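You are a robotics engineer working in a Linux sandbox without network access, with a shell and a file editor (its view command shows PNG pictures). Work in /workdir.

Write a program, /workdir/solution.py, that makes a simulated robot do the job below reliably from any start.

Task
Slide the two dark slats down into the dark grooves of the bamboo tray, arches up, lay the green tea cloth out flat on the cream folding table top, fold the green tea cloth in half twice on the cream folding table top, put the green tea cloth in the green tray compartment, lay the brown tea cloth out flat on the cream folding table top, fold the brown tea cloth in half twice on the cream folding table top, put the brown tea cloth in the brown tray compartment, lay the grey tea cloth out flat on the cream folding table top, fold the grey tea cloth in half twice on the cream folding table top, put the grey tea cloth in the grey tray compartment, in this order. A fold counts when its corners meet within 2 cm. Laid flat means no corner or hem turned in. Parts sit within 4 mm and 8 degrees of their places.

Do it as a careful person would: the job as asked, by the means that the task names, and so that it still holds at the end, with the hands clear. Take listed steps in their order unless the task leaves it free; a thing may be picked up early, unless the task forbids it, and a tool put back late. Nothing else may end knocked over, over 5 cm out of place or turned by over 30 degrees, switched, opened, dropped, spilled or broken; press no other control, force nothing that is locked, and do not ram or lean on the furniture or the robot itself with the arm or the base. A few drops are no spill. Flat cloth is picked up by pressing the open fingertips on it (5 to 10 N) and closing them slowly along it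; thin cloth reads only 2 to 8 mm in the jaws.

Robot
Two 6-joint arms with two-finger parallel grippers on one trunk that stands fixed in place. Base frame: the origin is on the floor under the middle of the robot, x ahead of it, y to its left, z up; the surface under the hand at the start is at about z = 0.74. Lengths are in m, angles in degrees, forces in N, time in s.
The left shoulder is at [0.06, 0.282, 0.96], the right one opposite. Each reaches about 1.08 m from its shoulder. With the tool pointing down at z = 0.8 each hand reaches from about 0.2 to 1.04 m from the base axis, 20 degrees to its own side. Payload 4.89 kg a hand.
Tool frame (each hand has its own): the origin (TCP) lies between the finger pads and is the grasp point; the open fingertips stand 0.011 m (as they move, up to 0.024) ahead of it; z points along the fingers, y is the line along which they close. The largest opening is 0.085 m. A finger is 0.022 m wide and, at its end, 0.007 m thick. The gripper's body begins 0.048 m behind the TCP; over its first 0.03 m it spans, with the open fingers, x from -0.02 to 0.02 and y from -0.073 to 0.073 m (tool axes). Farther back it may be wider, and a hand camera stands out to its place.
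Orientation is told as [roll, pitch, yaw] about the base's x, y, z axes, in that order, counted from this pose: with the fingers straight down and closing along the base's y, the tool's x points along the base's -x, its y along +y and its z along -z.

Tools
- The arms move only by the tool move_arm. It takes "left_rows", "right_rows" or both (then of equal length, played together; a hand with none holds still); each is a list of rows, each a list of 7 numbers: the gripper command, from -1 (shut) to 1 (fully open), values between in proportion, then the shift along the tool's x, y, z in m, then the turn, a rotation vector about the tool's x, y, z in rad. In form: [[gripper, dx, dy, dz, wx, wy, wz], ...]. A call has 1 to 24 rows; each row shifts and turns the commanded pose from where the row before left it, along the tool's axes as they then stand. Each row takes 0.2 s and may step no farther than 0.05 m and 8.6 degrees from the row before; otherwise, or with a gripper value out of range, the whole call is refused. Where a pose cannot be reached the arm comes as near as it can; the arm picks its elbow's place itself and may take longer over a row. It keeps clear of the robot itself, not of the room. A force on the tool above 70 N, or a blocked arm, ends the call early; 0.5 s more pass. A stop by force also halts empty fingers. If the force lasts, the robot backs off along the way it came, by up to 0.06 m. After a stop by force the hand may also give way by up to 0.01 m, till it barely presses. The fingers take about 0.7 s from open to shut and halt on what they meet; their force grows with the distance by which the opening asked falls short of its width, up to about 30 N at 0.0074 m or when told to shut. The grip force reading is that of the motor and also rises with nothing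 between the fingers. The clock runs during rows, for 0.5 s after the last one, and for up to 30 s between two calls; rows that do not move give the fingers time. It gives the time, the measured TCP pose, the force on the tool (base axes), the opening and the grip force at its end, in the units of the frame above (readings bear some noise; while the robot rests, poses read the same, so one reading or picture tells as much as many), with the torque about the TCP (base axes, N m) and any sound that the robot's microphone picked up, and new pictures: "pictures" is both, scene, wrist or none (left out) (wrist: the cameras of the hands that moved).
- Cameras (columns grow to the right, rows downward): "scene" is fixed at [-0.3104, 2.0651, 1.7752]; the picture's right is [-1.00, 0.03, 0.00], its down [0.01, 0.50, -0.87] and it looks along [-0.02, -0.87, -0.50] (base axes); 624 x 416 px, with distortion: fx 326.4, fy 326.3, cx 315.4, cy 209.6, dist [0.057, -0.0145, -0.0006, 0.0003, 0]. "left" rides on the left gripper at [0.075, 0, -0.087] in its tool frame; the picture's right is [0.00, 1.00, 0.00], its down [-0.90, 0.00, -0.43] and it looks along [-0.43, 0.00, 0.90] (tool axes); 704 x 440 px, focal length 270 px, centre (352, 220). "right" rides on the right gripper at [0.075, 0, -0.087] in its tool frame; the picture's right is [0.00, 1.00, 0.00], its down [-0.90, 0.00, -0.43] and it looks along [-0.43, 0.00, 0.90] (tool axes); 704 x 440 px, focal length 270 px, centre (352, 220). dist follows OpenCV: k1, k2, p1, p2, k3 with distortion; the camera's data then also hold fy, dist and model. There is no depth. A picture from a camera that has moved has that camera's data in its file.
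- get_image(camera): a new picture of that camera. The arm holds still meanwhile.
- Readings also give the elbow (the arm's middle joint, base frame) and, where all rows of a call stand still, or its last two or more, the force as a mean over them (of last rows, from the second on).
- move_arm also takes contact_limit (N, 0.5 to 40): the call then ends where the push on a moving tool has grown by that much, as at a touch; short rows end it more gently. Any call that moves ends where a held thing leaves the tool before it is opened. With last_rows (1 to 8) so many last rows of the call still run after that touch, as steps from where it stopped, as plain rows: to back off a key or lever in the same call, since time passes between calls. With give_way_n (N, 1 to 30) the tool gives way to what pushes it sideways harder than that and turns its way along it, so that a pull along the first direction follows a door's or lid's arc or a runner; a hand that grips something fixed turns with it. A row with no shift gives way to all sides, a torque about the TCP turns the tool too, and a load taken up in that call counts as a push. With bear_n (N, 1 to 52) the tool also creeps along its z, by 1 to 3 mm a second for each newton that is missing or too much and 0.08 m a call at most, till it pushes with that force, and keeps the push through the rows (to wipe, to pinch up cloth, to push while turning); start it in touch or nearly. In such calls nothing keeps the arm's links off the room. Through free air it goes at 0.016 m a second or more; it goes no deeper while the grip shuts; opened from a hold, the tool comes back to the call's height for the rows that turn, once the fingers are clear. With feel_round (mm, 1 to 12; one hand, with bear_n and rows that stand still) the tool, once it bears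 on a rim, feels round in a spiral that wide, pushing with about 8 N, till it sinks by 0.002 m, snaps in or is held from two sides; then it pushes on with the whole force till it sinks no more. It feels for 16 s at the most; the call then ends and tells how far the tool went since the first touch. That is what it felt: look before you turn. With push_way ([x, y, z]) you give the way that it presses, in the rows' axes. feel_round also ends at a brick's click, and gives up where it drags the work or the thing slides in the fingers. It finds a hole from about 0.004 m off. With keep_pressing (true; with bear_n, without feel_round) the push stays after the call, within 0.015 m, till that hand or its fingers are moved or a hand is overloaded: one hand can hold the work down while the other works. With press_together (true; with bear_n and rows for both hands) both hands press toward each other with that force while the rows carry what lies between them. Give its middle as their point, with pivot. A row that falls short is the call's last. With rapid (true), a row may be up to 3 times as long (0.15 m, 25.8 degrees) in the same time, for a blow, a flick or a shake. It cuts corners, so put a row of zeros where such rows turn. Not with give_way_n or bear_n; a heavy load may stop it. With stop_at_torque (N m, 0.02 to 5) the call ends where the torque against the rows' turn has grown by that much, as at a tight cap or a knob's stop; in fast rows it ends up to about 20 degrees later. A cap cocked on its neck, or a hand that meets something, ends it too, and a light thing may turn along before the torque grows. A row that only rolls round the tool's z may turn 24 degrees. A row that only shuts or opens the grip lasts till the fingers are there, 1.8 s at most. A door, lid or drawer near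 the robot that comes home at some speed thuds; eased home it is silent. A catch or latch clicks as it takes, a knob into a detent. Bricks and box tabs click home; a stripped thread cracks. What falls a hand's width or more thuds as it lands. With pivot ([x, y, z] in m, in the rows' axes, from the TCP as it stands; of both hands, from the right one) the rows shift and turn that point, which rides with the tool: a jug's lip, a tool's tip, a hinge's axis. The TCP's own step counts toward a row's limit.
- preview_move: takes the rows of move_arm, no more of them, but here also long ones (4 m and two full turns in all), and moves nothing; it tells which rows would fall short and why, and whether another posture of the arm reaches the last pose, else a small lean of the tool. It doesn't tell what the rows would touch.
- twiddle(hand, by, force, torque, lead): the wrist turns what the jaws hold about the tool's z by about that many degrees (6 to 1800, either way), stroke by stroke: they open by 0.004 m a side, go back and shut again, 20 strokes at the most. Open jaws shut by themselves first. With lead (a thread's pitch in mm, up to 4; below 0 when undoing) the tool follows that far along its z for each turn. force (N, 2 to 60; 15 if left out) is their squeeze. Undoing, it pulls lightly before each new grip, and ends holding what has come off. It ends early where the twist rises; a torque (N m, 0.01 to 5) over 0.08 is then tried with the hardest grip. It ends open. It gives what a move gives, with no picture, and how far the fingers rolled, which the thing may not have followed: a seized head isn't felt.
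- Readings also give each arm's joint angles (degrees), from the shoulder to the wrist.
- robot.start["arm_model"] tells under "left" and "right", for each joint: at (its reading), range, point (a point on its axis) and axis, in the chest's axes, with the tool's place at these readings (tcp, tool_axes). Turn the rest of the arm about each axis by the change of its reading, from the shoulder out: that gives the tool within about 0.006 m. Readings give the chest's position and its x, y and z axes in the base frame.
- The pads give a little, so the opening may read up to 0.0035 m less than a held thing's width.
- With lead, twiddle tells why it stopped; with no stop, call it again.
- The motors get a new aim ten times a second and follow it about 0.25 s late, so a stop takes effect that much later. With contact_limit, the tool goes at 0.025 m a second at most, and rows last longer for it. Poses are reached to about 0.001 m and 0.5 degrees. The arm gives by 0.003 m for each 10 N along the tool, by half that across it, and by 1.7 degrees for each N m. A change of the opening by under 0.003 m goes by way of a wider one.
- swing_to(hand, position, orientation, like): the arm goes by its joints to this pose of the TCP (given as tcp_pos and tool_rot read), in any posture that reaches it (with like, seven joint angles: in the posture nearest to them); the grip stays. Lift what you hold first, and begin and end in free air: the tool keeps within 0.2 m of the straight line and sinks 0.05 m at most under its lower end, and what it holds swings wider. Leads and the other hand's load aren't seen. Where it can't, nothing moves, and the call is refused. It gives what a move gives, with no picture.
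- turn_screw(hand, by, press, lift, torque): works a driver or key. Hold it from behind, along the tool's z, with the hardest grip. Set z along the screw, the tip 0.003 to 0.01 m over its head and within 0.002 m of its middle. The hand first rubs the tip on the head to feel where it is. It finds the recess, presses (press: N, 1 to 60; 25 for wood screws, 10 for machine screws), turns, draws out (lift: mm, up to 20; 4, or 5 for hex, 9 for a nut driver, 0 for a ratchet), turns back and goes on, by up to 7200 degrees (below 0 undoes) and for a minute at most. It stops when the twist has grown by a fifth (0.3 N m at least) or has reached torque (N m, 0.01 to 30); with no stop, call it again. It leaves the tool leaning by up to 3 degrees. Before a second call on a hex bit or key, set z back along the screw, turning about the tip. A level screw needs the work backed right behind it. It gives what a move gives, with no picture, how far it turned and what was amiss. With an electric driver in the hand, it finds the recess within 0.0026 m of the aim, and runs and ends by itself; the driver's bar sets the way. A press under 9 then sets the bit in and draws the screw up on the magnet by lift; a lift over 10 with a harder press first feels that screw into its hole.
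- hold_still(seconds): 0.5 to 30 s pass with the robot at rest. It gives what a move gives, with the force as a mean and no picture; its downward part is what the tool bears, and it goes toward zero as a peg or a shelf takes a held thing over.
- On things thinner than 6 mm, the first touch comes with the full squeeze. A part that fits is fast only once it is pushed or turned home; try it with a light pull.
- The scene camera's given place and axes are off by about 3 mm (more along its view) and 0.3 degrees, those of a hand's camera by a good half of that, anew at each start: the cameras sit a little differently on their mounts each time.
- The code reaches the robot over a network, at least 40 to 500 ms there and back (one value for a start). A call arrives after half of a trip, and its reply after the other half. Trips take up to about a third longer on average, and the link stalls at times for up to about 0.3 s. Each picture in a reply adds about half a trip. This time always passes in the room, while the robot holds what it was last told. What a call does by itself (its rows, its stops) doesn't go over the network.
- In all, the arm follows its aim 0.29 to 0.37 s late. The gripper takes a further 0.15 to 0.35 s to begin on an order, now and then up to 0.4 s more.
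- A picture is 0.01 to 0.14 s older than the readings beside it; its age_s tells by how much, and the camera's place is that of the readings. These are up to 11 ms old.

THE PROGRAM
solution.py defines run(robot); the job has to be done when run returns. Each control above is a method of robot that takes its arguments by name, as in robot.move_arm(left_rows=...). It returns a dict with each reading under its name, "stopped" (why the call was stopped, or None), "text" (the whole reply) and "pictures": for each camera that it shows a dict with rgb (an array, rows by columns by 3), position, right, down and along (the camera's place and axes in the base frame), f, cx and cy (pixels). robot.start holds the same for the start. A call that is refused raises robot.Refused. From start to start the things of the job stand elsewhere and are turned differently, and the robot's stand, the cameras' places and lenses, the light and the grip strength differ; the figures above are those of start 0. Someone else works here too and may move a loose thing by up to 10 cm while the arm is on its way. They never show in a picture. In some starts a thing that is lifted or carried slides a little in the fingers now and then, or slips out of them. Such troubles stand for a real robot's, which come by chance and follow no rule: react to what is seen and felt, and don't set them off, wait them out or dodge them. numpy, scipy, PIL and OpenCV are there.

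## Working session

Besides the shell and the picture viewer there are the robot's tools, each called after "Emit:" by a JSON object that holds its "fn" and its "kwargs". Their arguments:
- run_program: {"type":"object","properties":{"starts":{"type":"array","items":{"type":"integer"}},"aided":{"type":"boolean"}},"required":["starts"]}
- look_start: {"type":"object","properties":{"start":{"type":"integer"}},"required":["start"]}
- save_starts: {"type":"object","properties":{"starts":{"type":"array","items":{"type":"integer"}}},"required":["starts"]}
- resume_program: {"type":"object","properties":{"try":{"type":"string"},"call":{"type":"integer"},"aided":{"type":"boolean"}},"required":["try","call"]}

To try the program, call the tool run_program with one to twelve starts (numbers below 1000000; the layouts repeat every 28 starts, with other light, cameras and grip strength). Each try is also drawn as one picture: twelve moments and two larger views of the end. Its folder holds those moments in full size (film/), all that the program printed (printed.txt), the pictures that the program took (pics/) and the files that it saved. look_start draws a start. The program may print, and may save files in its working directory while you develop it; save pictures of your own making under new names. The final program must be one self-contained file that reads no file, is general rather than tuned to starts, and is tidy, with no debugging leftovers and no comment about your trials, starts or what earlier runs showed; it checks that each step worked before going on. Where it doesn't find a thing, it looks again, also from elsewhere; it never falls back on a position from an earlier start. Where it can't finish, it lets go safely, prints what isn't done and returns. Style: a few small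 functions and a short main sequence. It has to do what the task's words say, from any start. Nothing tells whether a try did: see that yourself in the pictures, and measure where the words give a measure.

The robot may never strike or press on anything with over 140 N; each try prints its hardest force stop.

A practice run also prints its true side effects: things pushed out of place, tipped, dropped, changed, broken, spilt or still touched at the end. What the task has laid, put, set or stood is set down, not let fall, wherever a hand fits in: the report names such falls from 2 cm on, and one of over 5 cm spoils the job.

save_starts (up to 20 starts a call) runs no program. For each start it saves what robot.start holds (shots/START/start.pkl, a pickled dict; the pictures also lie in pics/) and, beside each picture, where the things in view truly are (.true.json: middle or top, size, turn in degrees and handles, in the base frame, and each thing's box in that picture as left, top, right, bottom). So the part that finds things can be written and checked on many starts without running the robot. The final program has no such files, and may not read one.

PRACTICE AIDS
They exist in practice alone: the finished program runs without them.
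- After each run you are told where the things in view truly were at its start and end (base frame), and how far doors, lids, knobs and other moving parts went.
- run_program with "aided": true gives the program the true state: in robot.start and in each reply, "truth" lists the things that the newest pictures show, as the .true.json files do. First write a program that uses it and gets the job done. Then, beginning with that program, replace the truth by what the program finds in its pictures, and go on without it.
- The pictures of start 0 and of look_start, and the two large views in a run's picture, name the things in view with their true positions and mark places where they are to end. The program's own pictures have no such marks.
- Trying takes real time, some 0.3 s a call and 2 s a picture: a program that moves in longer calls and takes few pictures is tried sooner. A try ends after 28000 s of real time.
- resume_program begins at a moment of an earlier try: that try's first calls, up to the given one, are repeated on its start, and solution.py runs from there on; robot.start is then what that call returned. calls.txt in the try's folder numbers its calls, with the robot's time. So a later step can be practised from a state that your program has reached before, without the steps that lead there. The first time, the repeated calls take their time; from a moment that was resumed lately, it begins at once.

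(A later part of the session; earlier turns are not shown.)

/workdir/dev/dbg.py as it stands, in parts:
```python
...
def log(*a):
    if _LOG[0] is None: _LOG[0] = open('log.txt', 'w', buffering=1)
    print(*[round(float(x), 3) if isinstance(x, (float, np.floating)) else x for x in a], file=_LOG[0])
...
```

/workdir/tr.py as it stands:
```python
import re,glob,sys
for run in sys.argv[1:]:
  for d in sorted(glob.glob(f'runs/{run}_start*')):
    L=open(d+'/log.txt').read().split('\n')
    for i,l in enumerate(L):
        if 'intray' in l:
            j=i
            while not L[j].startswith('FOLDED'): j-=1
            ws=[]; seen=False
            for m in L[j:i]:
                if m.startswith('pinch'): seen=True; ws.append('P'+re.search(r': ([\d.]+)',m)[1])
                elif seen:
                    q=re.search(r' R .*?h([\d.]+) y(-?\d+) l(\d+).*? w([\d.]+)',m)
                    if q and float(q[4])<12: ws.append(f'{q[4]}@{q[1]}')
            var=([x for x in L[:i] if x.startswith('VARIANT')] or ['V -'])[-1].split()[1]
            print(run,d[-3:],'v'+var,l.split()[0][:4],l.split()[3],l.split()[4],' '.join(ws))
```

```bash
cd /workdir; cat dev/p1b_survey.py dev/p1c_slats.py dev/p2_scene.py
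```

```text
# ---------------------------------------------------------------- the tray and the table

COLOURS = ('green', 'brown', 'grey')
TRAY = (0.182, 0.502)
FLOOR = 0.007                       # of the tray, over the table
PAD = (0.145, 0.135)                # the coloured patch in a compartment
PITCH = 0.165                       # from one compartment to the next
TABLE = (1.2, 0.69)
OVERHEAD = 0.26                     # slats and grooves are seen from the same height, so that the camera's errors cancel
AWAY = pose((0.6, 0.36), 0.3, -60)  # where the left hand waits while the right one surveys


def patches(plan, mask, least, speck=1):
    """The cells of each patch of the mask that has at least that area."""
    labels, count = ndimage.label(opened(mask, speck))
    return [labels == k for k in 1 + np.flatnonzero(np.bincount(labels.ravel())[1:] * plan.cell ** 2 > least)]


def find_pads(plan):
    """The boxes of the coloured patches that are seen whole within the tray's bamboo, by colour."""
    pads = {}
    for hole in patches(plan, plan.seen & ~plan.tint('bamboo'), 0.85 * np.prod(PAD), 5):
        hue = np.median(plan.hue[hole], 0)
        points = plan.xy[blob(hole & (np.linalg.norm(plan.hue - hue, axis=2) < 0.14), 2, 2)]
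        box = box_round(points, 0) if len(points) else None
        if box and np.allclose(sorted(box.size), sorted(PAD), atol=0.008):
            pads[min(COLOURS, key=lambda colour: np.linalg.norm(hue - TINTS[colour]))] = Box(points.mean(0), box.angle, PAD)
    return pads


def tray_angle(a, b):
    """The bearing across the tray, given two points along it, such that its second axis points to the robot."""
    return bearing((a - b) * np.sign(np.linalg.norm(b) - np.linalg.norm(a))) - 90


def find_tray(arms, scene):
    """Finds the tray, first roughly by its bamboo and then from above, and the order of its compartments."""
    pic = arms.picture('right')
    plan = Plan(pic, hidden(pic, arms, 'right'), arms.aim['right'], 0.5, FLOOR, 0.002)
    for elsewhere in product((0.55, 0.72), (-0.25, -0.05, -0.45)):
        bamboo = cluster(plan.tint('bamboo'), 8)
        xy, angle = np.array(elsewhere), 0
        if bamboo.sum() * plan.cell ** 2 > 0.006:
            box = box_round(plan.xy[bamboo], 0)
            xy, angle = box.centre, tray_angle(box.centre, box.centre + 0.01 * box.axes[np.argmax(box.size)])
        plan = look(arms, 'right', xy, 0.42, angle, 0.45, FLOOR, 0.0015, {'left': AWAY})
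        pads = {colour: pad.centre for colour, pad in find_pads(plan).items()}
        if len(pads) == 3:
            ends = max(combinations(pads.values(), 2), key=lambda pair: dist(*pair))
            scene.tray = Box(np.mean(ends, 0), tray_angle(*ends), TRAY)
            scene.places = {colour: PITCH * round(scene.tray.local(xy)[1] / PITCH) for colour, xy in pads.items()}
            return
    raise Trouble('the tray is not to be seen')


def sight_tray(arms, scene, along):
    """Looks straight down on the tray at that place along it, and corrects its box by the nearest empty compartments."""
    is_found = False
    for height in (OVERHEAD, 0.42, OVERHEAD, 0.5, OVERHEAD):
        tray = scene.tray
        if is_found and height > OVERHEAD:
            continue
        plan = look(arms, 'right', tray.place(0, along), height, tray.angle, 0.75 * height, FLOOR)
        pads = sorted(((scene.places[colour], pad) for colour, pad in find_pads(plan).items()),
                      key=lambda pair: abs(pair[0] - along))[:2]
        if pads:
            middles = [pad.centre for _, pad in pads]
            angle = tray_angle(*middles) if len(pads) > 1 else tray.angle + wrap(pads[0][1].angle - tray.angle, 90)
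            scene.tray = Box(np.mean([pad.centre - place * heading(angle + 90) for place, pad in pads], 0), angle, TRAY)
            is_found = True
            log(plan.name, 'tray', len(pads), scene.tray.centre * 1000, scene.tray.angle)  #dbg
        if is_found and height == OVERHEAD and dist(scene.tray.place(0, along), tray.place(0, along)) < 0.008:
            return plan
    raise Trouble("the tray's compartments are not to be seen")


def find_table(arms, scene):
    """Finds the table's front edge, to the left of the tray."""
    tray = scene.tray
    for along in (0.4, 0.5, 0.3):
        plan = look(arms, 'left', tray.place(along, 0.2), 0.46, tray.angle - 180, 0.5, 0., 0.002)
        top = blob(plan.seen & (plan.dark < 0.7), 4, 3)
        lines = tray.place(*np.meshgrid(along + np.linspace(-0.15, 0.25, 40), np.arange(0.65, 0.1, -0.002), indexing='ij'))
        edge = lines[np.arange(40), np.argmax(plan.at(top * 1., lines) > 0.5, 1)]
        dx, dy, *point = cv2.fitLine(np.float32(edge * 1000), cv2.DIST_L1, 0, 0.01, 0.001).ravel()
        line = Box(np.array(point) / 1000, tray.angle + wrap(bearing((dx, dy)) - tray.angle, 180), (2, 0.008))
        if np.sum(line.holds(edge) & (plan.at(plan.seen * 1., edge + 0.015 * tray.axes[1]) > 0.5)) > 20:
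            end = line.local(tray.centre)[0] - TRAY[0] / 2 - 0.02
            scene.table = Box(line.place(end + TABLE[0] / 2, -TABLE[1] / 2 - 0.003), line.angle, TABLE)
            return
    raise Trouble("the table's edge is not to be seen")


# ---------------------------------------------------------------- the slats

SLAT = (0.168, 0.042)               # its length and its height
SLAT_GRIP = 0.027                   # the height at which a standing slat is gripped
SLAT_GAP = 0.018
SEATED = 0.0365                     # the hand is lower than this once the slat in it is down in its grooves


def reddish(plan):
    return plan.seen & (cv2.GaussianBlur(plan.hue @ np.float32([1, 0.5]), (0, 0), 0.6) > 0.09)


def slat_cells(plan, tray):
    """The cells that show a slat: what is red outside the basket, or on the tray's brown patch less red than that."""
    mm, patch, floor = round(0.001 / plan.cell), Box(tray.centre, tray.angle, PAD), plan.lowered(FLOOR)
    outer, inner = patch.holds(floor, 0.004), patch.holds(floor, -0.005) & plan.seen
    red = opened(reddish(plan) & ~outer & ~hull(cluster(plan.tint('blue'), 50 * mm, 2 * mm)), mm)
    redness = cv2.GaussianBlur(plan.hue.sum(2), (0, 0), mm)
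    wood = blob(inner & (redness < np.median(redness[inner]) - 0.05), 2 * mm, mm) if inner.any() else inner
    return red | outer & hull(wood | red & patch.holds(floor, 0.007))


def find_slats(plan, tray, beyond):
    """Boxes round the slats that are this far along the tray or more; a lying one's second axis points to its arch."""
    boxes = []
    for cells in patches(plan, slat_cells(plan, tray) & (tray.local(plan.xy)[..., 1] > beyond), 0.0005):
        points = plan.xy[cells]
        frame = Box((0, 0), tray.angle + wrap(bearing(np.linalg.eigh(np.cov(points.T))[1][:, 1]) - tray.angle, 180), (0, 0))
        low, high = np.percentile(frame.local(points), (0.2, 99.8), 0)
        box = Box(frame.place(*(low + high) / 2), frame.angle, high - low)
        if abs(box.size[0] - SLAT[0]) < 0.025 and box.size[1] < 0.09 and plan.seen[grown(cells, 3)].all():
            foot = box.local(points[np.abs(box.local(points)[:, 0]) > 0.06])[:, 1].mean()
            boxes.append(Box(box.centre, wrap(box.angle + 180), box.size) if box.size[1] > 0.025 and foot > 0 else box)
    return boxes


def sight_slat(arms, scene, beyond, passed):
    """Finds the loose slat nearest to the tray's middle, bar so many passed over, and looks at it from straight above."""
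    tray = scene.tray
    for place in ((0, 0.2), (0, 0.31), (0, 0), (0.15, 0.31), (0.2, 0), (0, 0.4)):
        plan = look(arms, 'right', tray.place(*place), 0.38, tray.angle, 0.42, 0.022)
        slats = sorted(find_slats(plan, tray, beyond), key=lambda box: dist(box.centre, tray.centre))
        slats = slats[passed % len(slats):][:1] if slats else []
        for _ in range(4):
            if not slats:
                break
            xy, yaw = slats[0].centre, tray.angle + wrap(slats[0].angle - tray.angle, 180)
            plan = look(arms, 'right', xy, OVERHEAD, yaw, 0.16, 0.025, 0.0005)
            slats = sorted(find_slats(plan, tray, beyond), key=lambda box: dist(box.centre, xy))
            log(plan.name, 'slat', [(tray.local(slat.centre) * 1000, round(slat.angle), slat.size * 1000) for slat in slats[:1]])  #dbg
            if slats and dist(slats[0].centre, xy) < 0.005:
                return slats[0]
    raise Trouble('no slat is to be seen')


def has_slat(arms):
    return 0.003 < arms.width('right') < 0.008


def take_slat(arms, slat):
    """Grips the standing slat by its arch and draws it up; False if it isn't there any more."""
    grip = pose(slat.centre, SLAT_GRIP, slat.angle)
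    arms.travel({'right': grip}, {'right': max(SLAT_GAP, 2 * slat.size[1] - 0.004)})
    arms.settle('right', raised(grip, 0.036))
    if arms.move({'right': [grip]}, step=0.005, contact_limit=5):
        arms.grip(['right'], 0)
        if has_slat(arms):
            arms.move({'right': [raised(grip, 0.02)]}, step=0.01)
            arms.move({'right': [raised(grip, 0.055)]}, step=0.025)
    return has_slat(arms)


def camera_skew(arms):
    """How far to the side of the fingers the camera shows the slat that they hold."""
    here, pic = arms.where('right'), arms.picture('right')
    keep('held', pic=pic)  #dbg
    hand = Box(here, here[3], (0, 0))
    covered = np.zeros(pic['rgb'].shape[:2], np.uint8)
    covered[235:] = 1
    plan = Plan(pic, covered, hand.place(-0.065, 0), 0.05, here[2] - TABLE_Z + 0.008, 0.0002)
    local = hand.local(plan.xy)
    points = local[blob(reddish(plan) & (np.abs(local[..., 1]) < 0.009) & (local[..., 0] < -0.04), 3, 3)]
    log('skew', len(points), points[:, 1].mean() * 1000 if len(points) else None)  #dbg
    return points[:, 1].mean() if len(points) > 1000 else 0.


def set_slat(arms, tray, along):
    """Feels the held slat into its grooves, giving way at the end that catches, and pushes it home; True once it is."""
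    height = lambda: arms.where('right')[2] - TABLE_Z
    arms.move({'right': [pose(tray.place(0, along), height(), tray.angle)]}, step=0.035)
    shift = 0.
    for _ in range(5):
        above = pose(tray.place(shift, along), 0.065, tray.angle)
        arms.settle('right', above)
        if not has_slat(arms):
            break
        arms.move({'right': [raised(above, -0.021)]}, step=0.002, contact_limit=3)
        before = np.inf
        while 0.046 < height() < before - 0.0025:
            before = height()
            spiral = [0.002 * np.sin(np.pi * k / 16) * heading(55 * k) for k in range(1, 17)]
            arms.play({'right': [shifted(arms.aim['right'], step) for step in spiral]}, bear_n=3.5)
            log('wiggled', before, height(), arms.force('right'), tray.axes @ arms.reply['right_ft_torque'][:2])  #dbg
        if height() < 0.046:
            arms.play({'right': [arms.aim['right']] * 13}, bear_n=7)
            log('pushed', height(), arms.force('right'), tray.axes @ arms.reply['right_ft_torque'][:2])  #dbg
        if height() < SEATED:
            return has_slat(arms)
        shift += 0.002 * np.sign(tray.axes[1] @ arms.reply['right_ft_torque'][:2])
    return False


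def stand_slat(arms, tray, hand, aside=0.):
    """Stands the held slat level on the tray's floor, slantwise in the nearest compartment, for a new grip."""
    above = pose(tray.place(0, PITCH) - aside * heading(tray.angle - 45), 0.085, tray.angle - 45)
    arms.move({hand: [raised(arms.aim[hand], max(0, above[2] - arms.aim[hand][2])), above]}, step=0.03)
    arms.move({hand: [raised(above, -0.075)]}, step=0.004, contact_limit=3)
    for force in (12, 1):
        arms.play({hand: [arms.aim[hand]] * 8}, bear_n=force)
    arms.grip([hand], SLAT_GAP)
    arms.move({hand: [raised(arms.aim[hand], 0.05)]}, step=0.02)


def raise_slat(arms, tray, slat):
    """Picks a lying slat up by its edges and turns its arch up, for the left hand to stand it; False if it isn't gripped."""
    above = pose(slat.centre, 0.045, slat.angle)
    offered = pose(tray.place(0.06, PITCH), 0.26, tray.angle - 90, 90 * tray.axes[0])
    taken = pose(tray.place(0.056, PITCH + 0.05), 0.257, tray.angle - 90)
    back = pose(tray.place(0.02, -0.15), 0.22, offered[3])
    arms.travel({'right': above}, {'right': SLAT[1] + 0.01})
    arms.move({'right': [above]})
    arms.move({'right': [raised(above, -0.055)]}, step=0.004, contact_limit=3)
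    arms.move({'right': [raised(arms.aim['right'], 0.002)]})
    arms.grip(['right'], SLAT[1] - 0.008)
    if arms.width('right') < SLAT[1] - 0.004:
        return False
    if arms.move({'right': [raised(above, 0.03), pose(offered, 0.26, offered[3]), offered]}) and arms.settle('right', offered):
        arms.travel({'left': raised(taken, 0.06)}, {'left': 0.025})
        arms.settle('left', taken)
        arms.grip(['left'], 0)
        arms.grip(['right'], SLAT[1] + 0.014)
        arms.move({'left': [shifted(taken, step @ tray.axes) for step in np.array([(0.04, 0), (0.04, 0.12)])]})
        if arms.move({'right': [back]}):
            stand_slat(arms, tray, 'left', 0.05)
        arms.travel({'left': AWAY})
    return True


def make_room(arms, tray):
    """Draws the tray back a little with the fingertips, away from a slat that has fallen against its end."""
    start = pose(tray.place(0, 0.03), FLOOR + 0.004, tray.angle)
    arms.travel({'right': start}, {'right': 0.})
    arms.move({'right': [raised(start, 0.02), start]}, step=0.03)
    arms.play({'right': [shifted(start, -way * tray.axes[1]) for way in np.linspace(-0.01, 0.025, 15).clip(0)]}, bear_n=12)


def nudge_slat(arms, tray, slat):
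    """Draws a lying slat away from what it lies against, with the fingertips on its face."""
    along = tray.local(slat.centre)[1]
    free = PITCH * round(along / PITCH) if along < TRAY[1] / 2 - 0.01 else TRAY[1] / 2 + SLAT[1] / 2 + 0.011
    way = slat.axes[1] * np.sign((free - along) * tray.axes[1] @ slat.axes[1])
    above = pose(slat.centre + (slat.size[1] - SLAT[1] + 0.004) / 2 * way, 0.055, slat.angle)
    arms.travel({'right': above}, {'right': 0.})
    arms.move({'right': [above]})
    arms.move({'right': [raised(above, -0.055)]}, step=0.004, contact_limit=2)
    steps = np.linspace(-0.3, 1, 9).clip(0) * min(0.012, abs(free - along) + 0.002)
    arms.play({'right': [shifted(arms.aim['right'], step * way) for step in steps]}, bear_n=3)


def seat_slats(arms, scene):
    """Slides a slat down into each pair of grooves, the farther one first."""
    skew, has_room = None, False
    for along, beyond in ((-PITCH / 2, -1), (PITCH / 2, -0.06)):
        is_down, passed = False, 0
        for _ in range(12):
            plan, tray = sight_tray(arms, scene, along), scene.tray
            if is_down and plan.at(reddish(plan) * 1., tray.place(np.linspace(-0.07, 0.07, 20), along)).mean() > 0.8:
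                log('SEATED', arms.reply['time_s'])  #dbg
                break
            slat, is_down = sight_slat(arms, scene, beyond, passed), False
            if not has_room and -0.005 < tray.local(slat.centre)[1] - TRAY[1] / 2 < slat.size[1] / 2 + 0.011:
                make_room(arms, tray)
                has_room = True
            elif slat.size[1] > 0.025:
                if slat.size[1] > 0.052 or not raise_slat(arms, tray, slat):
                    nudge_slat(arms, tray, slat)
                    passed += 1
            elif take_slat(arms, slat):
                skew = camera_skew(arms) if skew is None else skew
                is_down = set_slat(arms, tray, along - skew)
                if has_slat(arms) and not is_down:
                    stand_slat(arms, tray, 'right')
            arms.grip(['right'], max(SLAT_GAP, arms.width('right') + 0.01))
        else:
            raise Trouble('a slat does not go into its grooves')


# ---------------------------------------------------------------- the basket

BASKET = (0.155, 0.52)
RIM = 0.035                         # its height


def plan_work(scene):
    """Picks the place to fold at, where both hands reach, and the basket's two places: on it and aside."""
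    table, tray = scene.table, scene.tray
    wall, front = table.local(tray.centre)[0] + tray.size[0] / 2, table.size[1] / 2
    scene.spot = Box(table.place(wall + 0.06 + SIDE / 2, front - 0.07 - SIDE / 2), table.angle, (SIDE, SIDE))
    scene.near, scene.aside = (Box(table.place(wall + gap + BASKET[0] / 2, front - 0.02 - BASKET[1] / 2), table.angle, BASKET)
                               for gap in (0.055, 0.44))
    scene.shelf = Box(table.place(wall - 0.1, 0), table.angle, (0.2, table.size[1]))
    scene.park = {'left': pose(scene.spot.place(0.2, 0.17), 0.22, table.angle - 180),
                  'right': pose(scene.spot.place(-0.3, -0.08), 0.13, table.angle)}


def find_basket(arms, scene, xy):
    """Looks at the basket from above, and again from over its middle if it lies elsewhere."""
    for _ in range(4):
        plan = look(arms, 'left', xy, 0.46, scene.table.angle - 180, 0.36, RIM, 0.0015,
                    {'right': scene.park['right']} if arms.gap['right'] else None)
        blue = cluster(plan.tint('blue') & scene.table.holds(plan.xy, 0.03), 40)
        if blue.any():
            basket = box_round(plan.xy[blue], scene.table.angle)
            log(plan.name, 'basket', scene.table.local(basket.centre), basket.angle, basket.size)  #dbg
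            if np.allclose(basket.size, BASKET, atol=0.02) and dist(basket.centre, xy) < 0.06:
                scene.basket = basket
                return plan
            xy = basket.centre
    raise Trouble('the basket is not to be seen')


def slide_basket(arms, scene, goal, side, along):
    """Takes the basket by its left (1) or right (-1) wall and slides it over the table to that box."""
    there = lambda: dist(scene.basket.centre, goal.centre) < 0.02 and abs(scene.basket.angle - goal.angle) < 4
    if arms.gap['right']:
        arms.travel({'right': scene.park['right']})
    for _ in range(4):
        if not there():
            grips = [pose(box.place(side * (BASKET[0] / 2 - 0.002), along), RIM - 0.016, box.angle - 90)
                     for box in (scene.basket, goal)]
            arms.travel({'left': grips[0]}, {'left': 0.02})
            if arms.move({'left': [raised(grips[0], 0.03), grips[0]]}, step=0.03):
                arms.grip(['left'], 0)
                if holding(arms, ['left']):
                    arms.move({'left': grips[1:]}, step=0.025, turn=2)
                    scene.basket = goal
                arms.grip(['left'], 0.02)
        plan = find_basket(arms, scene, scene.basket.centre)
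        if there():
            return plan
    raise Trouble('the basket cannot be slid')


def corner_pose(scene, tip):
    """The right hand's pose for pinching up that corner inside the basket, or None."""
    basket = scene.basket
    inward = np.sign(basket.axes @ heading(tip.inward))
    place = basket.local(tip.xy) + inward * (0.014, 0.024)
    if abs(place[1]) < BASKET[1] / 2 - 0.045:
        xy = basket.place(np.clip(place[0], -0.052, 0.052), place[1])
        return next((p for p in (raised(tilted(xy, basket.angle, tilt), 0.004) for tilt in range(0, 20, 3))
                     if reaches('right', p)), None)


def take_from_basket(arms, scene):
    """Pinches up the cloth by its plainest corner; gives the bearing from that corner into the cloth, or None."""
    whole = slide_basket(arms, scene, scene.near, -1, 0.13)
    cells = heap_cells(scene, whole)
    if not cells.any():
        return None
    xy = whole.xy[cells].mean(0)
    close = look(arms, 'right', xy, 0.3, scene.basket.angle, 0.2, 0.005, others={'left': scene.park['left']})
    cloths = [Cloth(plan, heap_cells(scene, plan)) for plan in (close, Plan(whole.pic, whole.covered, xy, 0.2, 0.005))]
    tips = [tip for cloth in cloths if cloth.outline is not None for tip in cloth.sharp_points()]
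    for tip in sorted(tips, key=lambda tip: 0.1 * scene.misses * RANDOM.normal() - tip.score):
        goal = corner_pose(scene, tip)
        if goal is not None:
            draw(close.name, cloths[0], [goal], tips); log(close.name, 'fetch', scene.colour, tip.score, scene.basket.local(tip.xy))  #dbg
            return tip.inward if pinch(arms, {'right': goal}, gap=0.03) else None


def heap_cells(scene, plan):
    cells = blob(plan.tint(scene.colour) & scene.basket.holds(plan.xy, -0.004), round(0.008 / plan.cell), 2)
    return cells & (cells.sum() * plan.cell ** 2 > 0.003)


def take_stray(arms, scene):
    """Looks over the tray and the table for the cloth and pinches it up where no wall is near; False if it isn't seen."""
    tray = scene.tray
    for place in ((0.05, scene.places[scene.colour]), (0.25, 0.1), (0.2, -0.15)):
        plan = look(arms, 'right', tray.place(*place), 0.4, tray.angle, 0.35, FLOOR, others={'left': scene.park['left']})
        local, patch = tray.local(plan.xy), Box(tray.place(0, scene.places[scene.colour]), tray.angle, PAD)
        cells = plan.dyed(scene.colour) & plan.tint(scene.colour) & scene.table.holds(plan.xy, -0.004)
        cells &= ~patch.holds(plan.xy, 0.004) | grown(stripes(plan) & patch.holds(plan.xy, -0.006), 25)
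        depth = ndimage.distance_transform_edt(blob(cells, 5, 4))
        free = ~tray.holds(plan.xy, 0.028) | (np.abs(local[..., 0]) < 0.055) & (np.abs(wrap(local[..., 1], PITCH)) < 0.05)
        free &= ~scene.basket.holds(plan.xy, 0.028) & (np.linalg.norm(plan.xy - SHOULDER['right'][:2], axis=2) < 0.95)
        if (depth * free).max() > 12:
            xy = plan.xy.reshape(-1, 2)[np.argmax(depth * free)]
            goal = in_reach('right', pose(xy, 0.004 + FLOOR * tray.holds(xy), bearing(xy - SHOULDER['right'][:2])))
            log(plan.name, 'stray', tray.local(xy))  #dbg
            pinch(arms, {'right': goal})
            return True
    return False


def fetch(arms, scene):
    """Lifts the cloth out of the basket, or from where it has got to, and draws it out on the cleared table."""
    for scene.misses in range(6):
        is_new, scene.is_new = scene.is_new, False
        if is_new or heap_cells(scene, find_basket(arms, scene, scene.basket.centre)).any():
            inward = take_from_basket(arms, scene)
        else:
            slide_basket(arms, scene, scene.aside, -1, 0.13)
            inward = None
            free_fingers(arms, scene)
            if not take_stray(arms, scene):
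                return []
        if holding(arms, ['right']) and not arms.gap['right']:
            path = hang(arms, scene, 'right', inward)
            if holding(arms, ['right']):
                slide_basket(arms, scene, scene.aside, -1, 0.13)
                return drag(arms, 'right', path)
    raise Trouble(f'the {scene.colour} cloth cannot be picked up')
```

```bash
cd /workdir; rm -f v/a.jpg; python3 lst.py 022 0 36 tray; python3 zoom.py v/a.jpg 6 0.1 300 $(python3 lst.py 022 0 36 tray); python3 tr.py 022
```

```text
022_start249/k035 022_start249/k050 022_start249/k066 022_start250/k030 022_start250/k043 022_start250/k059 022_start251/k065 022_start252/k057 022_start252/k075 022_start253/k026 022_start253/k039 022_start253/k071 022_start254/k030 022_start254/k048 022_start254/k066 022_start255/k027 022_start255/k046 022_start255/k065 022_start256/k029 022_start256/k043 022_start256/k061 022_start257/k028 022_start258/k032 022_start258/k048 022_start258/k065 022_start259/k089 022_start260/k028 022_start260/k042
022 249 v0 k035 0.889 0 P3.7 3.7@0.173 3.7@0.149 3.7@0.017
022 249 v1 k050 0.805 0 P1.9 1.9@0.008 3.6@0.003 3.2@0.024 P3.2 3.2@0.176 3.2@0.151 3.2@0.016
022 249 v0 k066 0.854 0 P3.7 3.7@0.175 3.7@0.153 3.7@0.019
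022 250 v1 k030 0.813 0 P2.8 2.8@0.174 2.8@0.150 2.8@0.017
022 250 v0 k043 0.581 0 P4.6 4.6@0.173 4.6@0.151 4.6@0.018
022 250 v1 k059 0.88 0 P3.1 3.1@0.173 3.1@0.150 3.1@0.019
022 251 v0 k065 0.858 2699 P0.0 0.0@0.004 8.6@0.002 8.6@0.023 P8.6 8.6@0.005 2.9@0.002 2.9@0.023 P2.9 2.9@0.173 2.9@0.152 2.9@0.015
022 252 v1 k057 0.904 0 P2.4 2.4@0.009 7.5@0.002 3.0@0.023 P3.0 3.0@0.174 3.0@0.152 3.0@0.015
022 252 v0 k075 0.845 0 P2.7 2.7@0.007 3.2@0.003 3.2@0.024 P3.2 3.2@0.173 3.2@0.150 3.2@0.017
022 253 v0 k026 0.84 0 P3.6 3.6@0.173 3.6@0.151 3.6@0.018
022 253 v1 k039 0.891 0 P3.4 3.4@0.174 3.4@0.151 3.4@0.017
022 253 v0 k071 0.65 0 P2.9 2.9@0.174 2.9@0.149 2.9@0.017
022 254 v1 k030 0.764 0 P7.2 7.2@0.007 6.0@0.005 2.8@0.027 P2.8 2.8@0.176 2.8@0.150 2.8@0.018
022 254 v0 k048 0.86 0 P2.6 2.0@0.007 5.8@0.003 2.6@0.024 P2.6 2.6@0.007 3.9@0.003 3.9@0.024 P3.9 3.9@0.176 3.9@0.151 3.9@0.017
022 254 v1 k066 0.822 1173 P2.8 2.8@0.174 2.8@0.150 2.8@0.016
022 255 v0 k027 0.784 78 P6.7 6.7@0.006 4.1@0.002 2.6@0.023 P2.6 2.6@0.005 7.4@0.001 2.8@0.022 P2.8 2.8@0.172 2.8@0.151 2.8@0.018
022 255 v1 k046 0.893 0 P2.6 2.6@0.008 3.9@0.003 3.6@0.024 P3.6 3.6@0.174 3.6@0.151 3.6@0.016
022 255 v0 k065 0.818 0 P2.2 2.2@0.007 3.9@0.003 3.6@0.024 P3.6 3.6@0.175 3.6@0.151 3.6@0.018
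022 256 v1 k029 0.858 0 P1.9 1.9@0.005 2.8@0.003 2.8@0.023 P2.8 2.8@0.174 2.8@0.150 2.8@0.018
022 256 v0 k043 0.627 0 P4.0 4.0@0.174 4.0@0.149 4.0@0.015
022 256 v1 k061 0.823 0 P2.7 2.7@0.007 4.4@0.003 4.4@0.023 P4.4 4.4@0.174 4.4@0.152 4.4@0.016
022 257 v0 k028 0.651 0 P3.1 3.1@0.174 3.1@0.149 3.1@0.017
022 258 v1 k032 0.688 50 P8.7 8.7@0.006 3.1@0.002 2.1@0.025 P2.1 2.1@0.007 4.1@0.003 3.5@0.025 P3.5 3.5@0.174 3.5@0.150 3.5@0.014
022 258 v0 k048 0.668 0 P1.9 1.9@0.005 3.9@0.003 3.6@0.023 P3.6 3.6@0.172 3.6@0.150 3.6@0.016
022 258 v1 k065 0.818 0 P3.0 3.0@0.174 3.0@0.150 3.0@0.016
022 259 v0 k089 0.693 2361 P2.3 2.3@0.007 4.7@0.004 4.6@0.024 P4.6 4.6@0.174 4.6@0.150 4.6@0.017
022 260 v1 k028 0.722 2585 P2.8 2.8@0.172 2.8@0.150 2.8@0.016
022 260 v0 k042 0.765 0 P3.0 3.0@0.172 3.0@0.152 3.0@0.017
```

View /workdir/v/a.jpg

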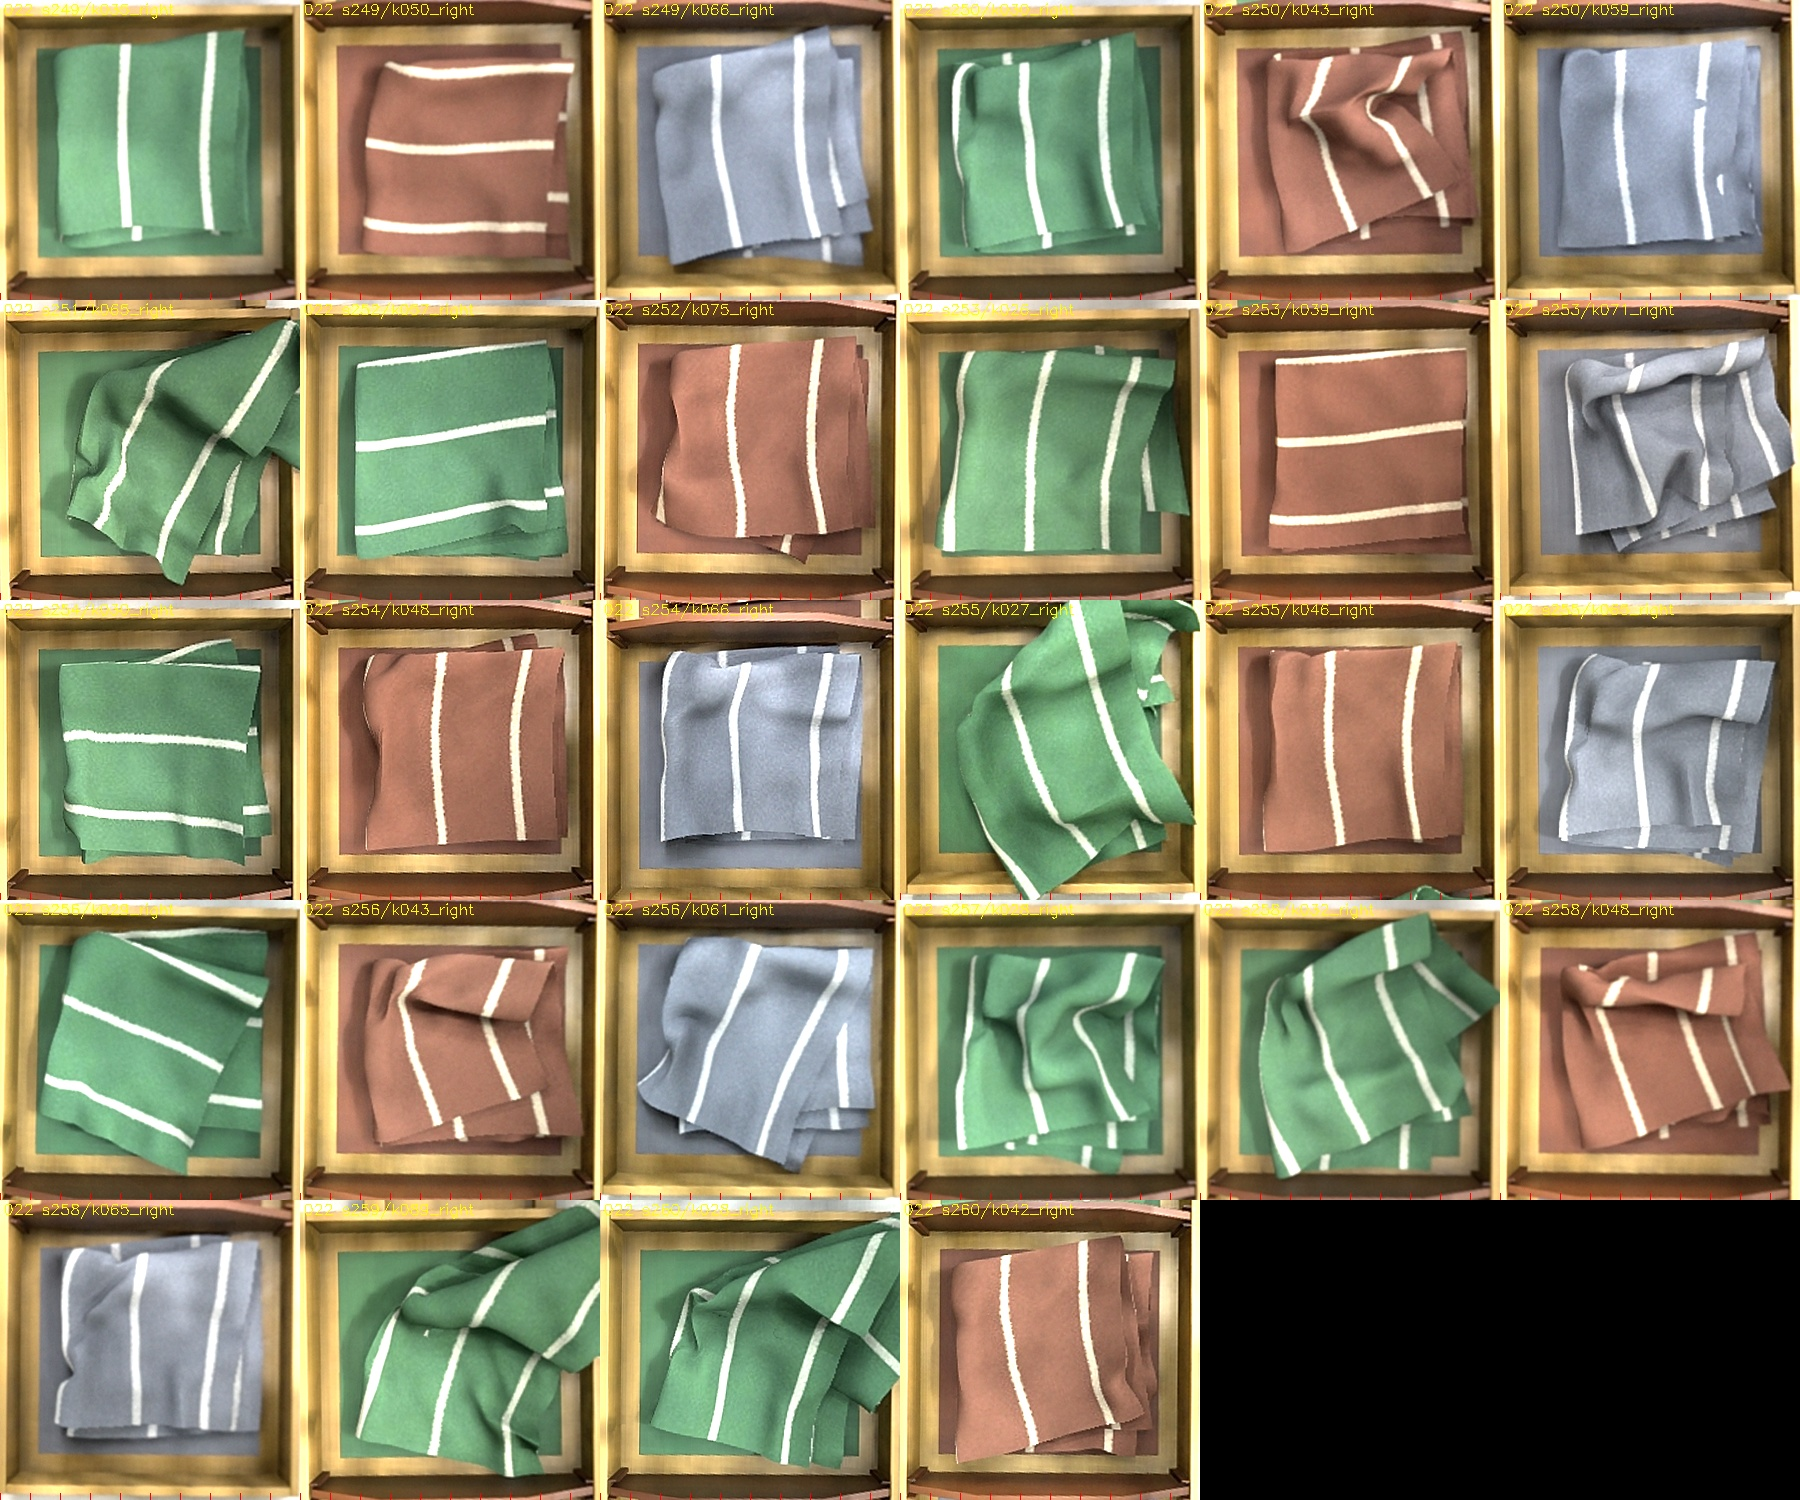

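```bash
cd /workdir; cat lst.py; cat zoom.py; cat summ2.py; cat tr.py
```

```text
import re,glob,sys
def events(run):
    "list of dicts with flat, strip, square, side, tray picture names"
    out=[]
    for d in sorted(glob.glob(f'/workdir/runs/{run}_start*')):
        last=None; cur=None; var=None; side=None
        for l in open(d+'/log.txt'):
            m=re.match(r'(k\d+)_left area',l); n=d.split('/')[-1]
            if m: last=f'{n}/{m[1]}'; side=None
            if l.startswith('VARIANT'): var=l.split()[1:]
            if l.startswith('FLAT'): cur={'flat':last,'var':var}; out.append(cur)
            m=re.match(r'(k\d+)_side',l)
            if m: side=f'{n}/{m[1]}'
            if l.startswith('rect?') and cur is not None:
                key='square' if 'strip' in cur else 'strip'
                if key not in cur:
                    cur[key]=last
                    if side: cur['side'+('2' if key=='square' else '1')]=side
            m=re.match(r'(k\d+)_right intray',l)
            if m: cur['tray']=f'{n}/{m[1]}'
    return out
if __name__=='__main__':
    E=events(sys.argv[1]); a,b=int(sys.argv[2]),int(sys.argv[3]); keys=sys.argv[4:]
    if keys[0].startswith('v='): E=[e for e in E if e['var'][0]==keys[0][2:]]; keys=keys[1:]
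    print(' '.join(e[k] for e in E[a:b] for k in keys if k in e))
#!/usr/bin/env python3
# zoom.py out cols half px run_start/kNNN ... : table-aligned close maps
import os,sys,glob,pickle,numpy as np,cv2
sys.path.insert(0,'/workdir')
def project(pic, points):
    rel = points - pic['position']; depth = np.maximum(rel @ pic['along'], 1e-3)
    return np.stack([pic['cx'] + pic['f'] * (rel @ pic['right']) / depth, pic['cy'] + pic['f'] * (rel @ pic['down']) / depth], -1) - 0.5
out,cols,half,n=sys.argv[1],int(sys.argv[2]),float(sys.argv[3]),int(sys.argv[4]); ims=[]
for f in sys.argv[5:]:
  for g0 in sorted(glob.glob(f'runs/{f}*.pkl')):
    d=pickle.load(open(g0,'rb')); pic=d['pic']; ax=np.array([[1,1],[-1,1]])/2**.5
    g=np.stack(np.meshgrid(np.linspace(-half,half,n),np.linspace(half,-half,n)),-1)
    c0=np.array(d['xy'] if 'xy' in d else d['args'][0])[:2]
    if os.path.exists(g0[:-4]+'.scene'):
        import off; cl=off.load(g0)[0]
        if cl.outline is not None: c0=off.S.box_round(cl.outline,45).centre
    xy=c0+g@ax
    im=cv2.remap(pic['rgb'],project(pic,np.dstack([xy,np.full(xy.shape[:2],0.742+d.get('h',0))])).astype(np.float32),None,cv2.INTER_CUBIC)[...,::-1].astype(float)
    im=np.clip(im*215/np.percentile(im,90),0,255).astype(np.uint8).copy()
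    for k in np.arange(0,n,0.02*n/2/half): cv2.line(im,(int(k),n-7),(int(k),n),(0,0,255))
    cv2.putText(im,g0[5:-4].replace('_start',' s'),(3,14),0,0.5,(0,255,255),1); ims.append(im)
while len(ims)%cols: ims.append(ims[0]*0)
cv2.imwrite(out,np.vstack([np.hstack(ims[i:i+cols]) for i in range(0,len(ims),cols)]))
import sys,re,glob
run=sys.argv[1]
for d in sorted(glob.glob(f'runs/{run}_start*')):
    out=[]; lifts=0
    for l in open(d+'/log.txt'):
        l=l.strip()
        m=re.match(r'k(\d+)_left area',l)
        if m: last=m[1]
        if l.startswith(('pair','single')): lifts+=1
        if l.startswith('VARIANT'): out.append('\n   '+l)
        if l.startswith('FLAT'): out.append(f'[{lifts}] FLAT@{float(l.split()[1]):.0f}'); lifts=0
        if l.startswith('rect?'):
            t=re.findall(r'\[([^\]]*)\]',l); out.append('k'+last+' '+'x'.join(v.rstrip('.') for v in t[0].split())+' '+l.split()[-1])
        if l.startswith(('PLACED','END','SLATFAIL','SEATED')): out.append(l[:40])
        if 'intray' in l: out.append('tray '+l.split()[3])
        if l.startswith('FOLDED'): out.append(l.split()[1][0]+l.split()[2][0]+';')
        if l.startswith('class'): out.append('cls'+l.split()[1][0])
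        if l.startswith(('CAUGHT','STUCK')): out.append(l)
        if l.startswith('scoop'): sc=True
        if l.startswith('room'): sc=True
        if l.startswith('pinch') and globals().get('sc'): out.append('w'+re.sub(r"[a-z{}': ]",'',l)); sc=False
        if 'stray' in l: out.append('stray')
    print('==',d[-3:],' '.join(out), f'[{lifts}]')
import re,glob,sys
for run in sys.argv[1:]:
  for d in sorted(glob.glob(f'runs/{run}_start*')):
    L=open(d+'/log.txt').read().split('\n')
    for i,l in enumerate(L):
        if 'intray' in l:
            j=i
            while not L[j].startswith('FOLDED'): j-=1
            ws=[]; seen=False
            for m in L[j:i]:
                if m.startswith('pinch'): seen=True; ws.append('P'+re.search(r': ([\d.]+)',m)[1])
                elif seen:
                    q=re.search(r' R .*?h([\d.]+) y(-?\d+) l(\d+).*? w([\d.]+)',m)
                    if q and float(q[4])<12: ws.append(f'{q[4]}@{q[1]}')
            var=([x for x in L[:i] if x.startswith('VARIANT')] or ['V -'])[-1].split()[1]
            print(run,d[-3:],'v'+var,l.split()[0][:4],l.split()[3],l.split()[4],' '.join(ws))
```

```bash
cd /workdir; cat > pairs.py <<'E'
# pairs.py run : for each tray picture, the last square picture before it
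import re,glob,sys
out=[]
for d in sorted(glob.glob(f'runs/{sys.argv[1]}_start*')):
    n=d.split('/')[-1]; last=None; rect=None
    for l in open(d+'/log.txt'):
        m=re.match(r'(k\d+)_left area',l)
        if m: last=m[1]
        if l.startswith('rect?'): rect=l
        m=re.match(r'(k\d+)_right intray',l)
        if m:
            t=re.findall(r'\[([^\]]*)\]',rect); s=[float(v) for v in t[0].split()]; fill=float(rect.split()[-1])
            out.append((n,last,m[1],s,fill,float(l.split()[3])))
if len(sys.argv)>2:
    good=[o for o in out if max(o[3])<=float(sys.argv[2])]
    print(' '.join(f'{n}/{a} {n}/{b}' for n,a,b,*_ in good[int(sys.argv[3]):int(sys.argv[4])]))
else:
    for o in out: print(o)
E
python3 pairs.py 022; rm -f v/a.jpg; python3 zoom.py v/a.jpg 6 0.1 300 $(python3 pairs.py 022 145 0 18)
```

```text
('022_start249', 'k031', 'k035', [132.0, 131.0], 0.92, 0.889)
('022_start249', 'k047', 'k050', [136.0, 130.0], 0.931, 0.805)
('022_start249', 'k060', 'k066', [134.0, 149.0], 0.855, 0.854)
('022_start250', 'k026', 'k030', [132.0, 145.0], 0.893, 0.813)
('022_start250', 'k039', 'k043', [131.0, 133.0], 0.912, 0.581)
('022_start250', 'k051', 'k059', [131.0, 133.0], 0.935, 0.88)
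('022_start251', 'k062', 'k065', [153.0, 147.0], 0.801, 0.858)
('022_start252', 'k054', 'k057', [131.0, 129.0], 0.93, 0.904)
('022_start252', 'k072', 'k075', [136.0, 128.0], 0.939, 0.845)
('022_start253', 'k022', 'k026', [153.0, 133.0], 0.863, 0.84)
('022_start253', 'k035', 'k039', [127.0, 129.0], 0.944, 0.891)
('022_start253', 'k065', 'k071', [155.0, 129.0], 0.838, 0.65)
('022_start254', 'k027', 'k030', [145.0, 132.0], 0.844, 0.764)
('022_start254', 'k045', 'k048', [130.0, 135.0], 0.909, 0.86)
('022_start254', 'k060', 'k066', [132.0, 131.0], 0.928, 0.822)
('022_start255', 'k026', 'k027', [139.0, 213.0], 0.684, 0.784)
('022_start255', 'k043', 'k046', [124.0, 140.0], 0.904, 0.893)
('022_start255', 'k062', 'k065', [129.0, 134.0], 0.896, 0.818)
('022_start256', 'k026', 'k029', [145.0, 151.0], 0.788, 0.858)
('022_start256', 'k039', 'k043', [132.0, 128.0], 0.935, 0.627)
('022_start256', 'k058', 'k061', [157.0, 151.0], 0.719, 0.823)
('022_start257', 'k024', 'k028', [135.0, 142.0], 0.875, 0.651)
('022_start258', 'k029', 'k032', [160.0, 155.0], 0.743, 0.688)
('022_start258', 'k045', 'k048', [137.0, 131.0], 0.903, 0.668)
('022_start258', 'k057', 'k065', [132.0, 132.0], 0.932, 0.818)
('022_start259', 'k086', 'k089', [138.0, 142.0], 0.843, 0.693)
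('022_start260', 'k024', 'k028', [134.0, 142.0], 0.838, 0.722)
('022_start260', 'k038', 'k042', [129.0, 132.0], 0.925, 0.765)
```

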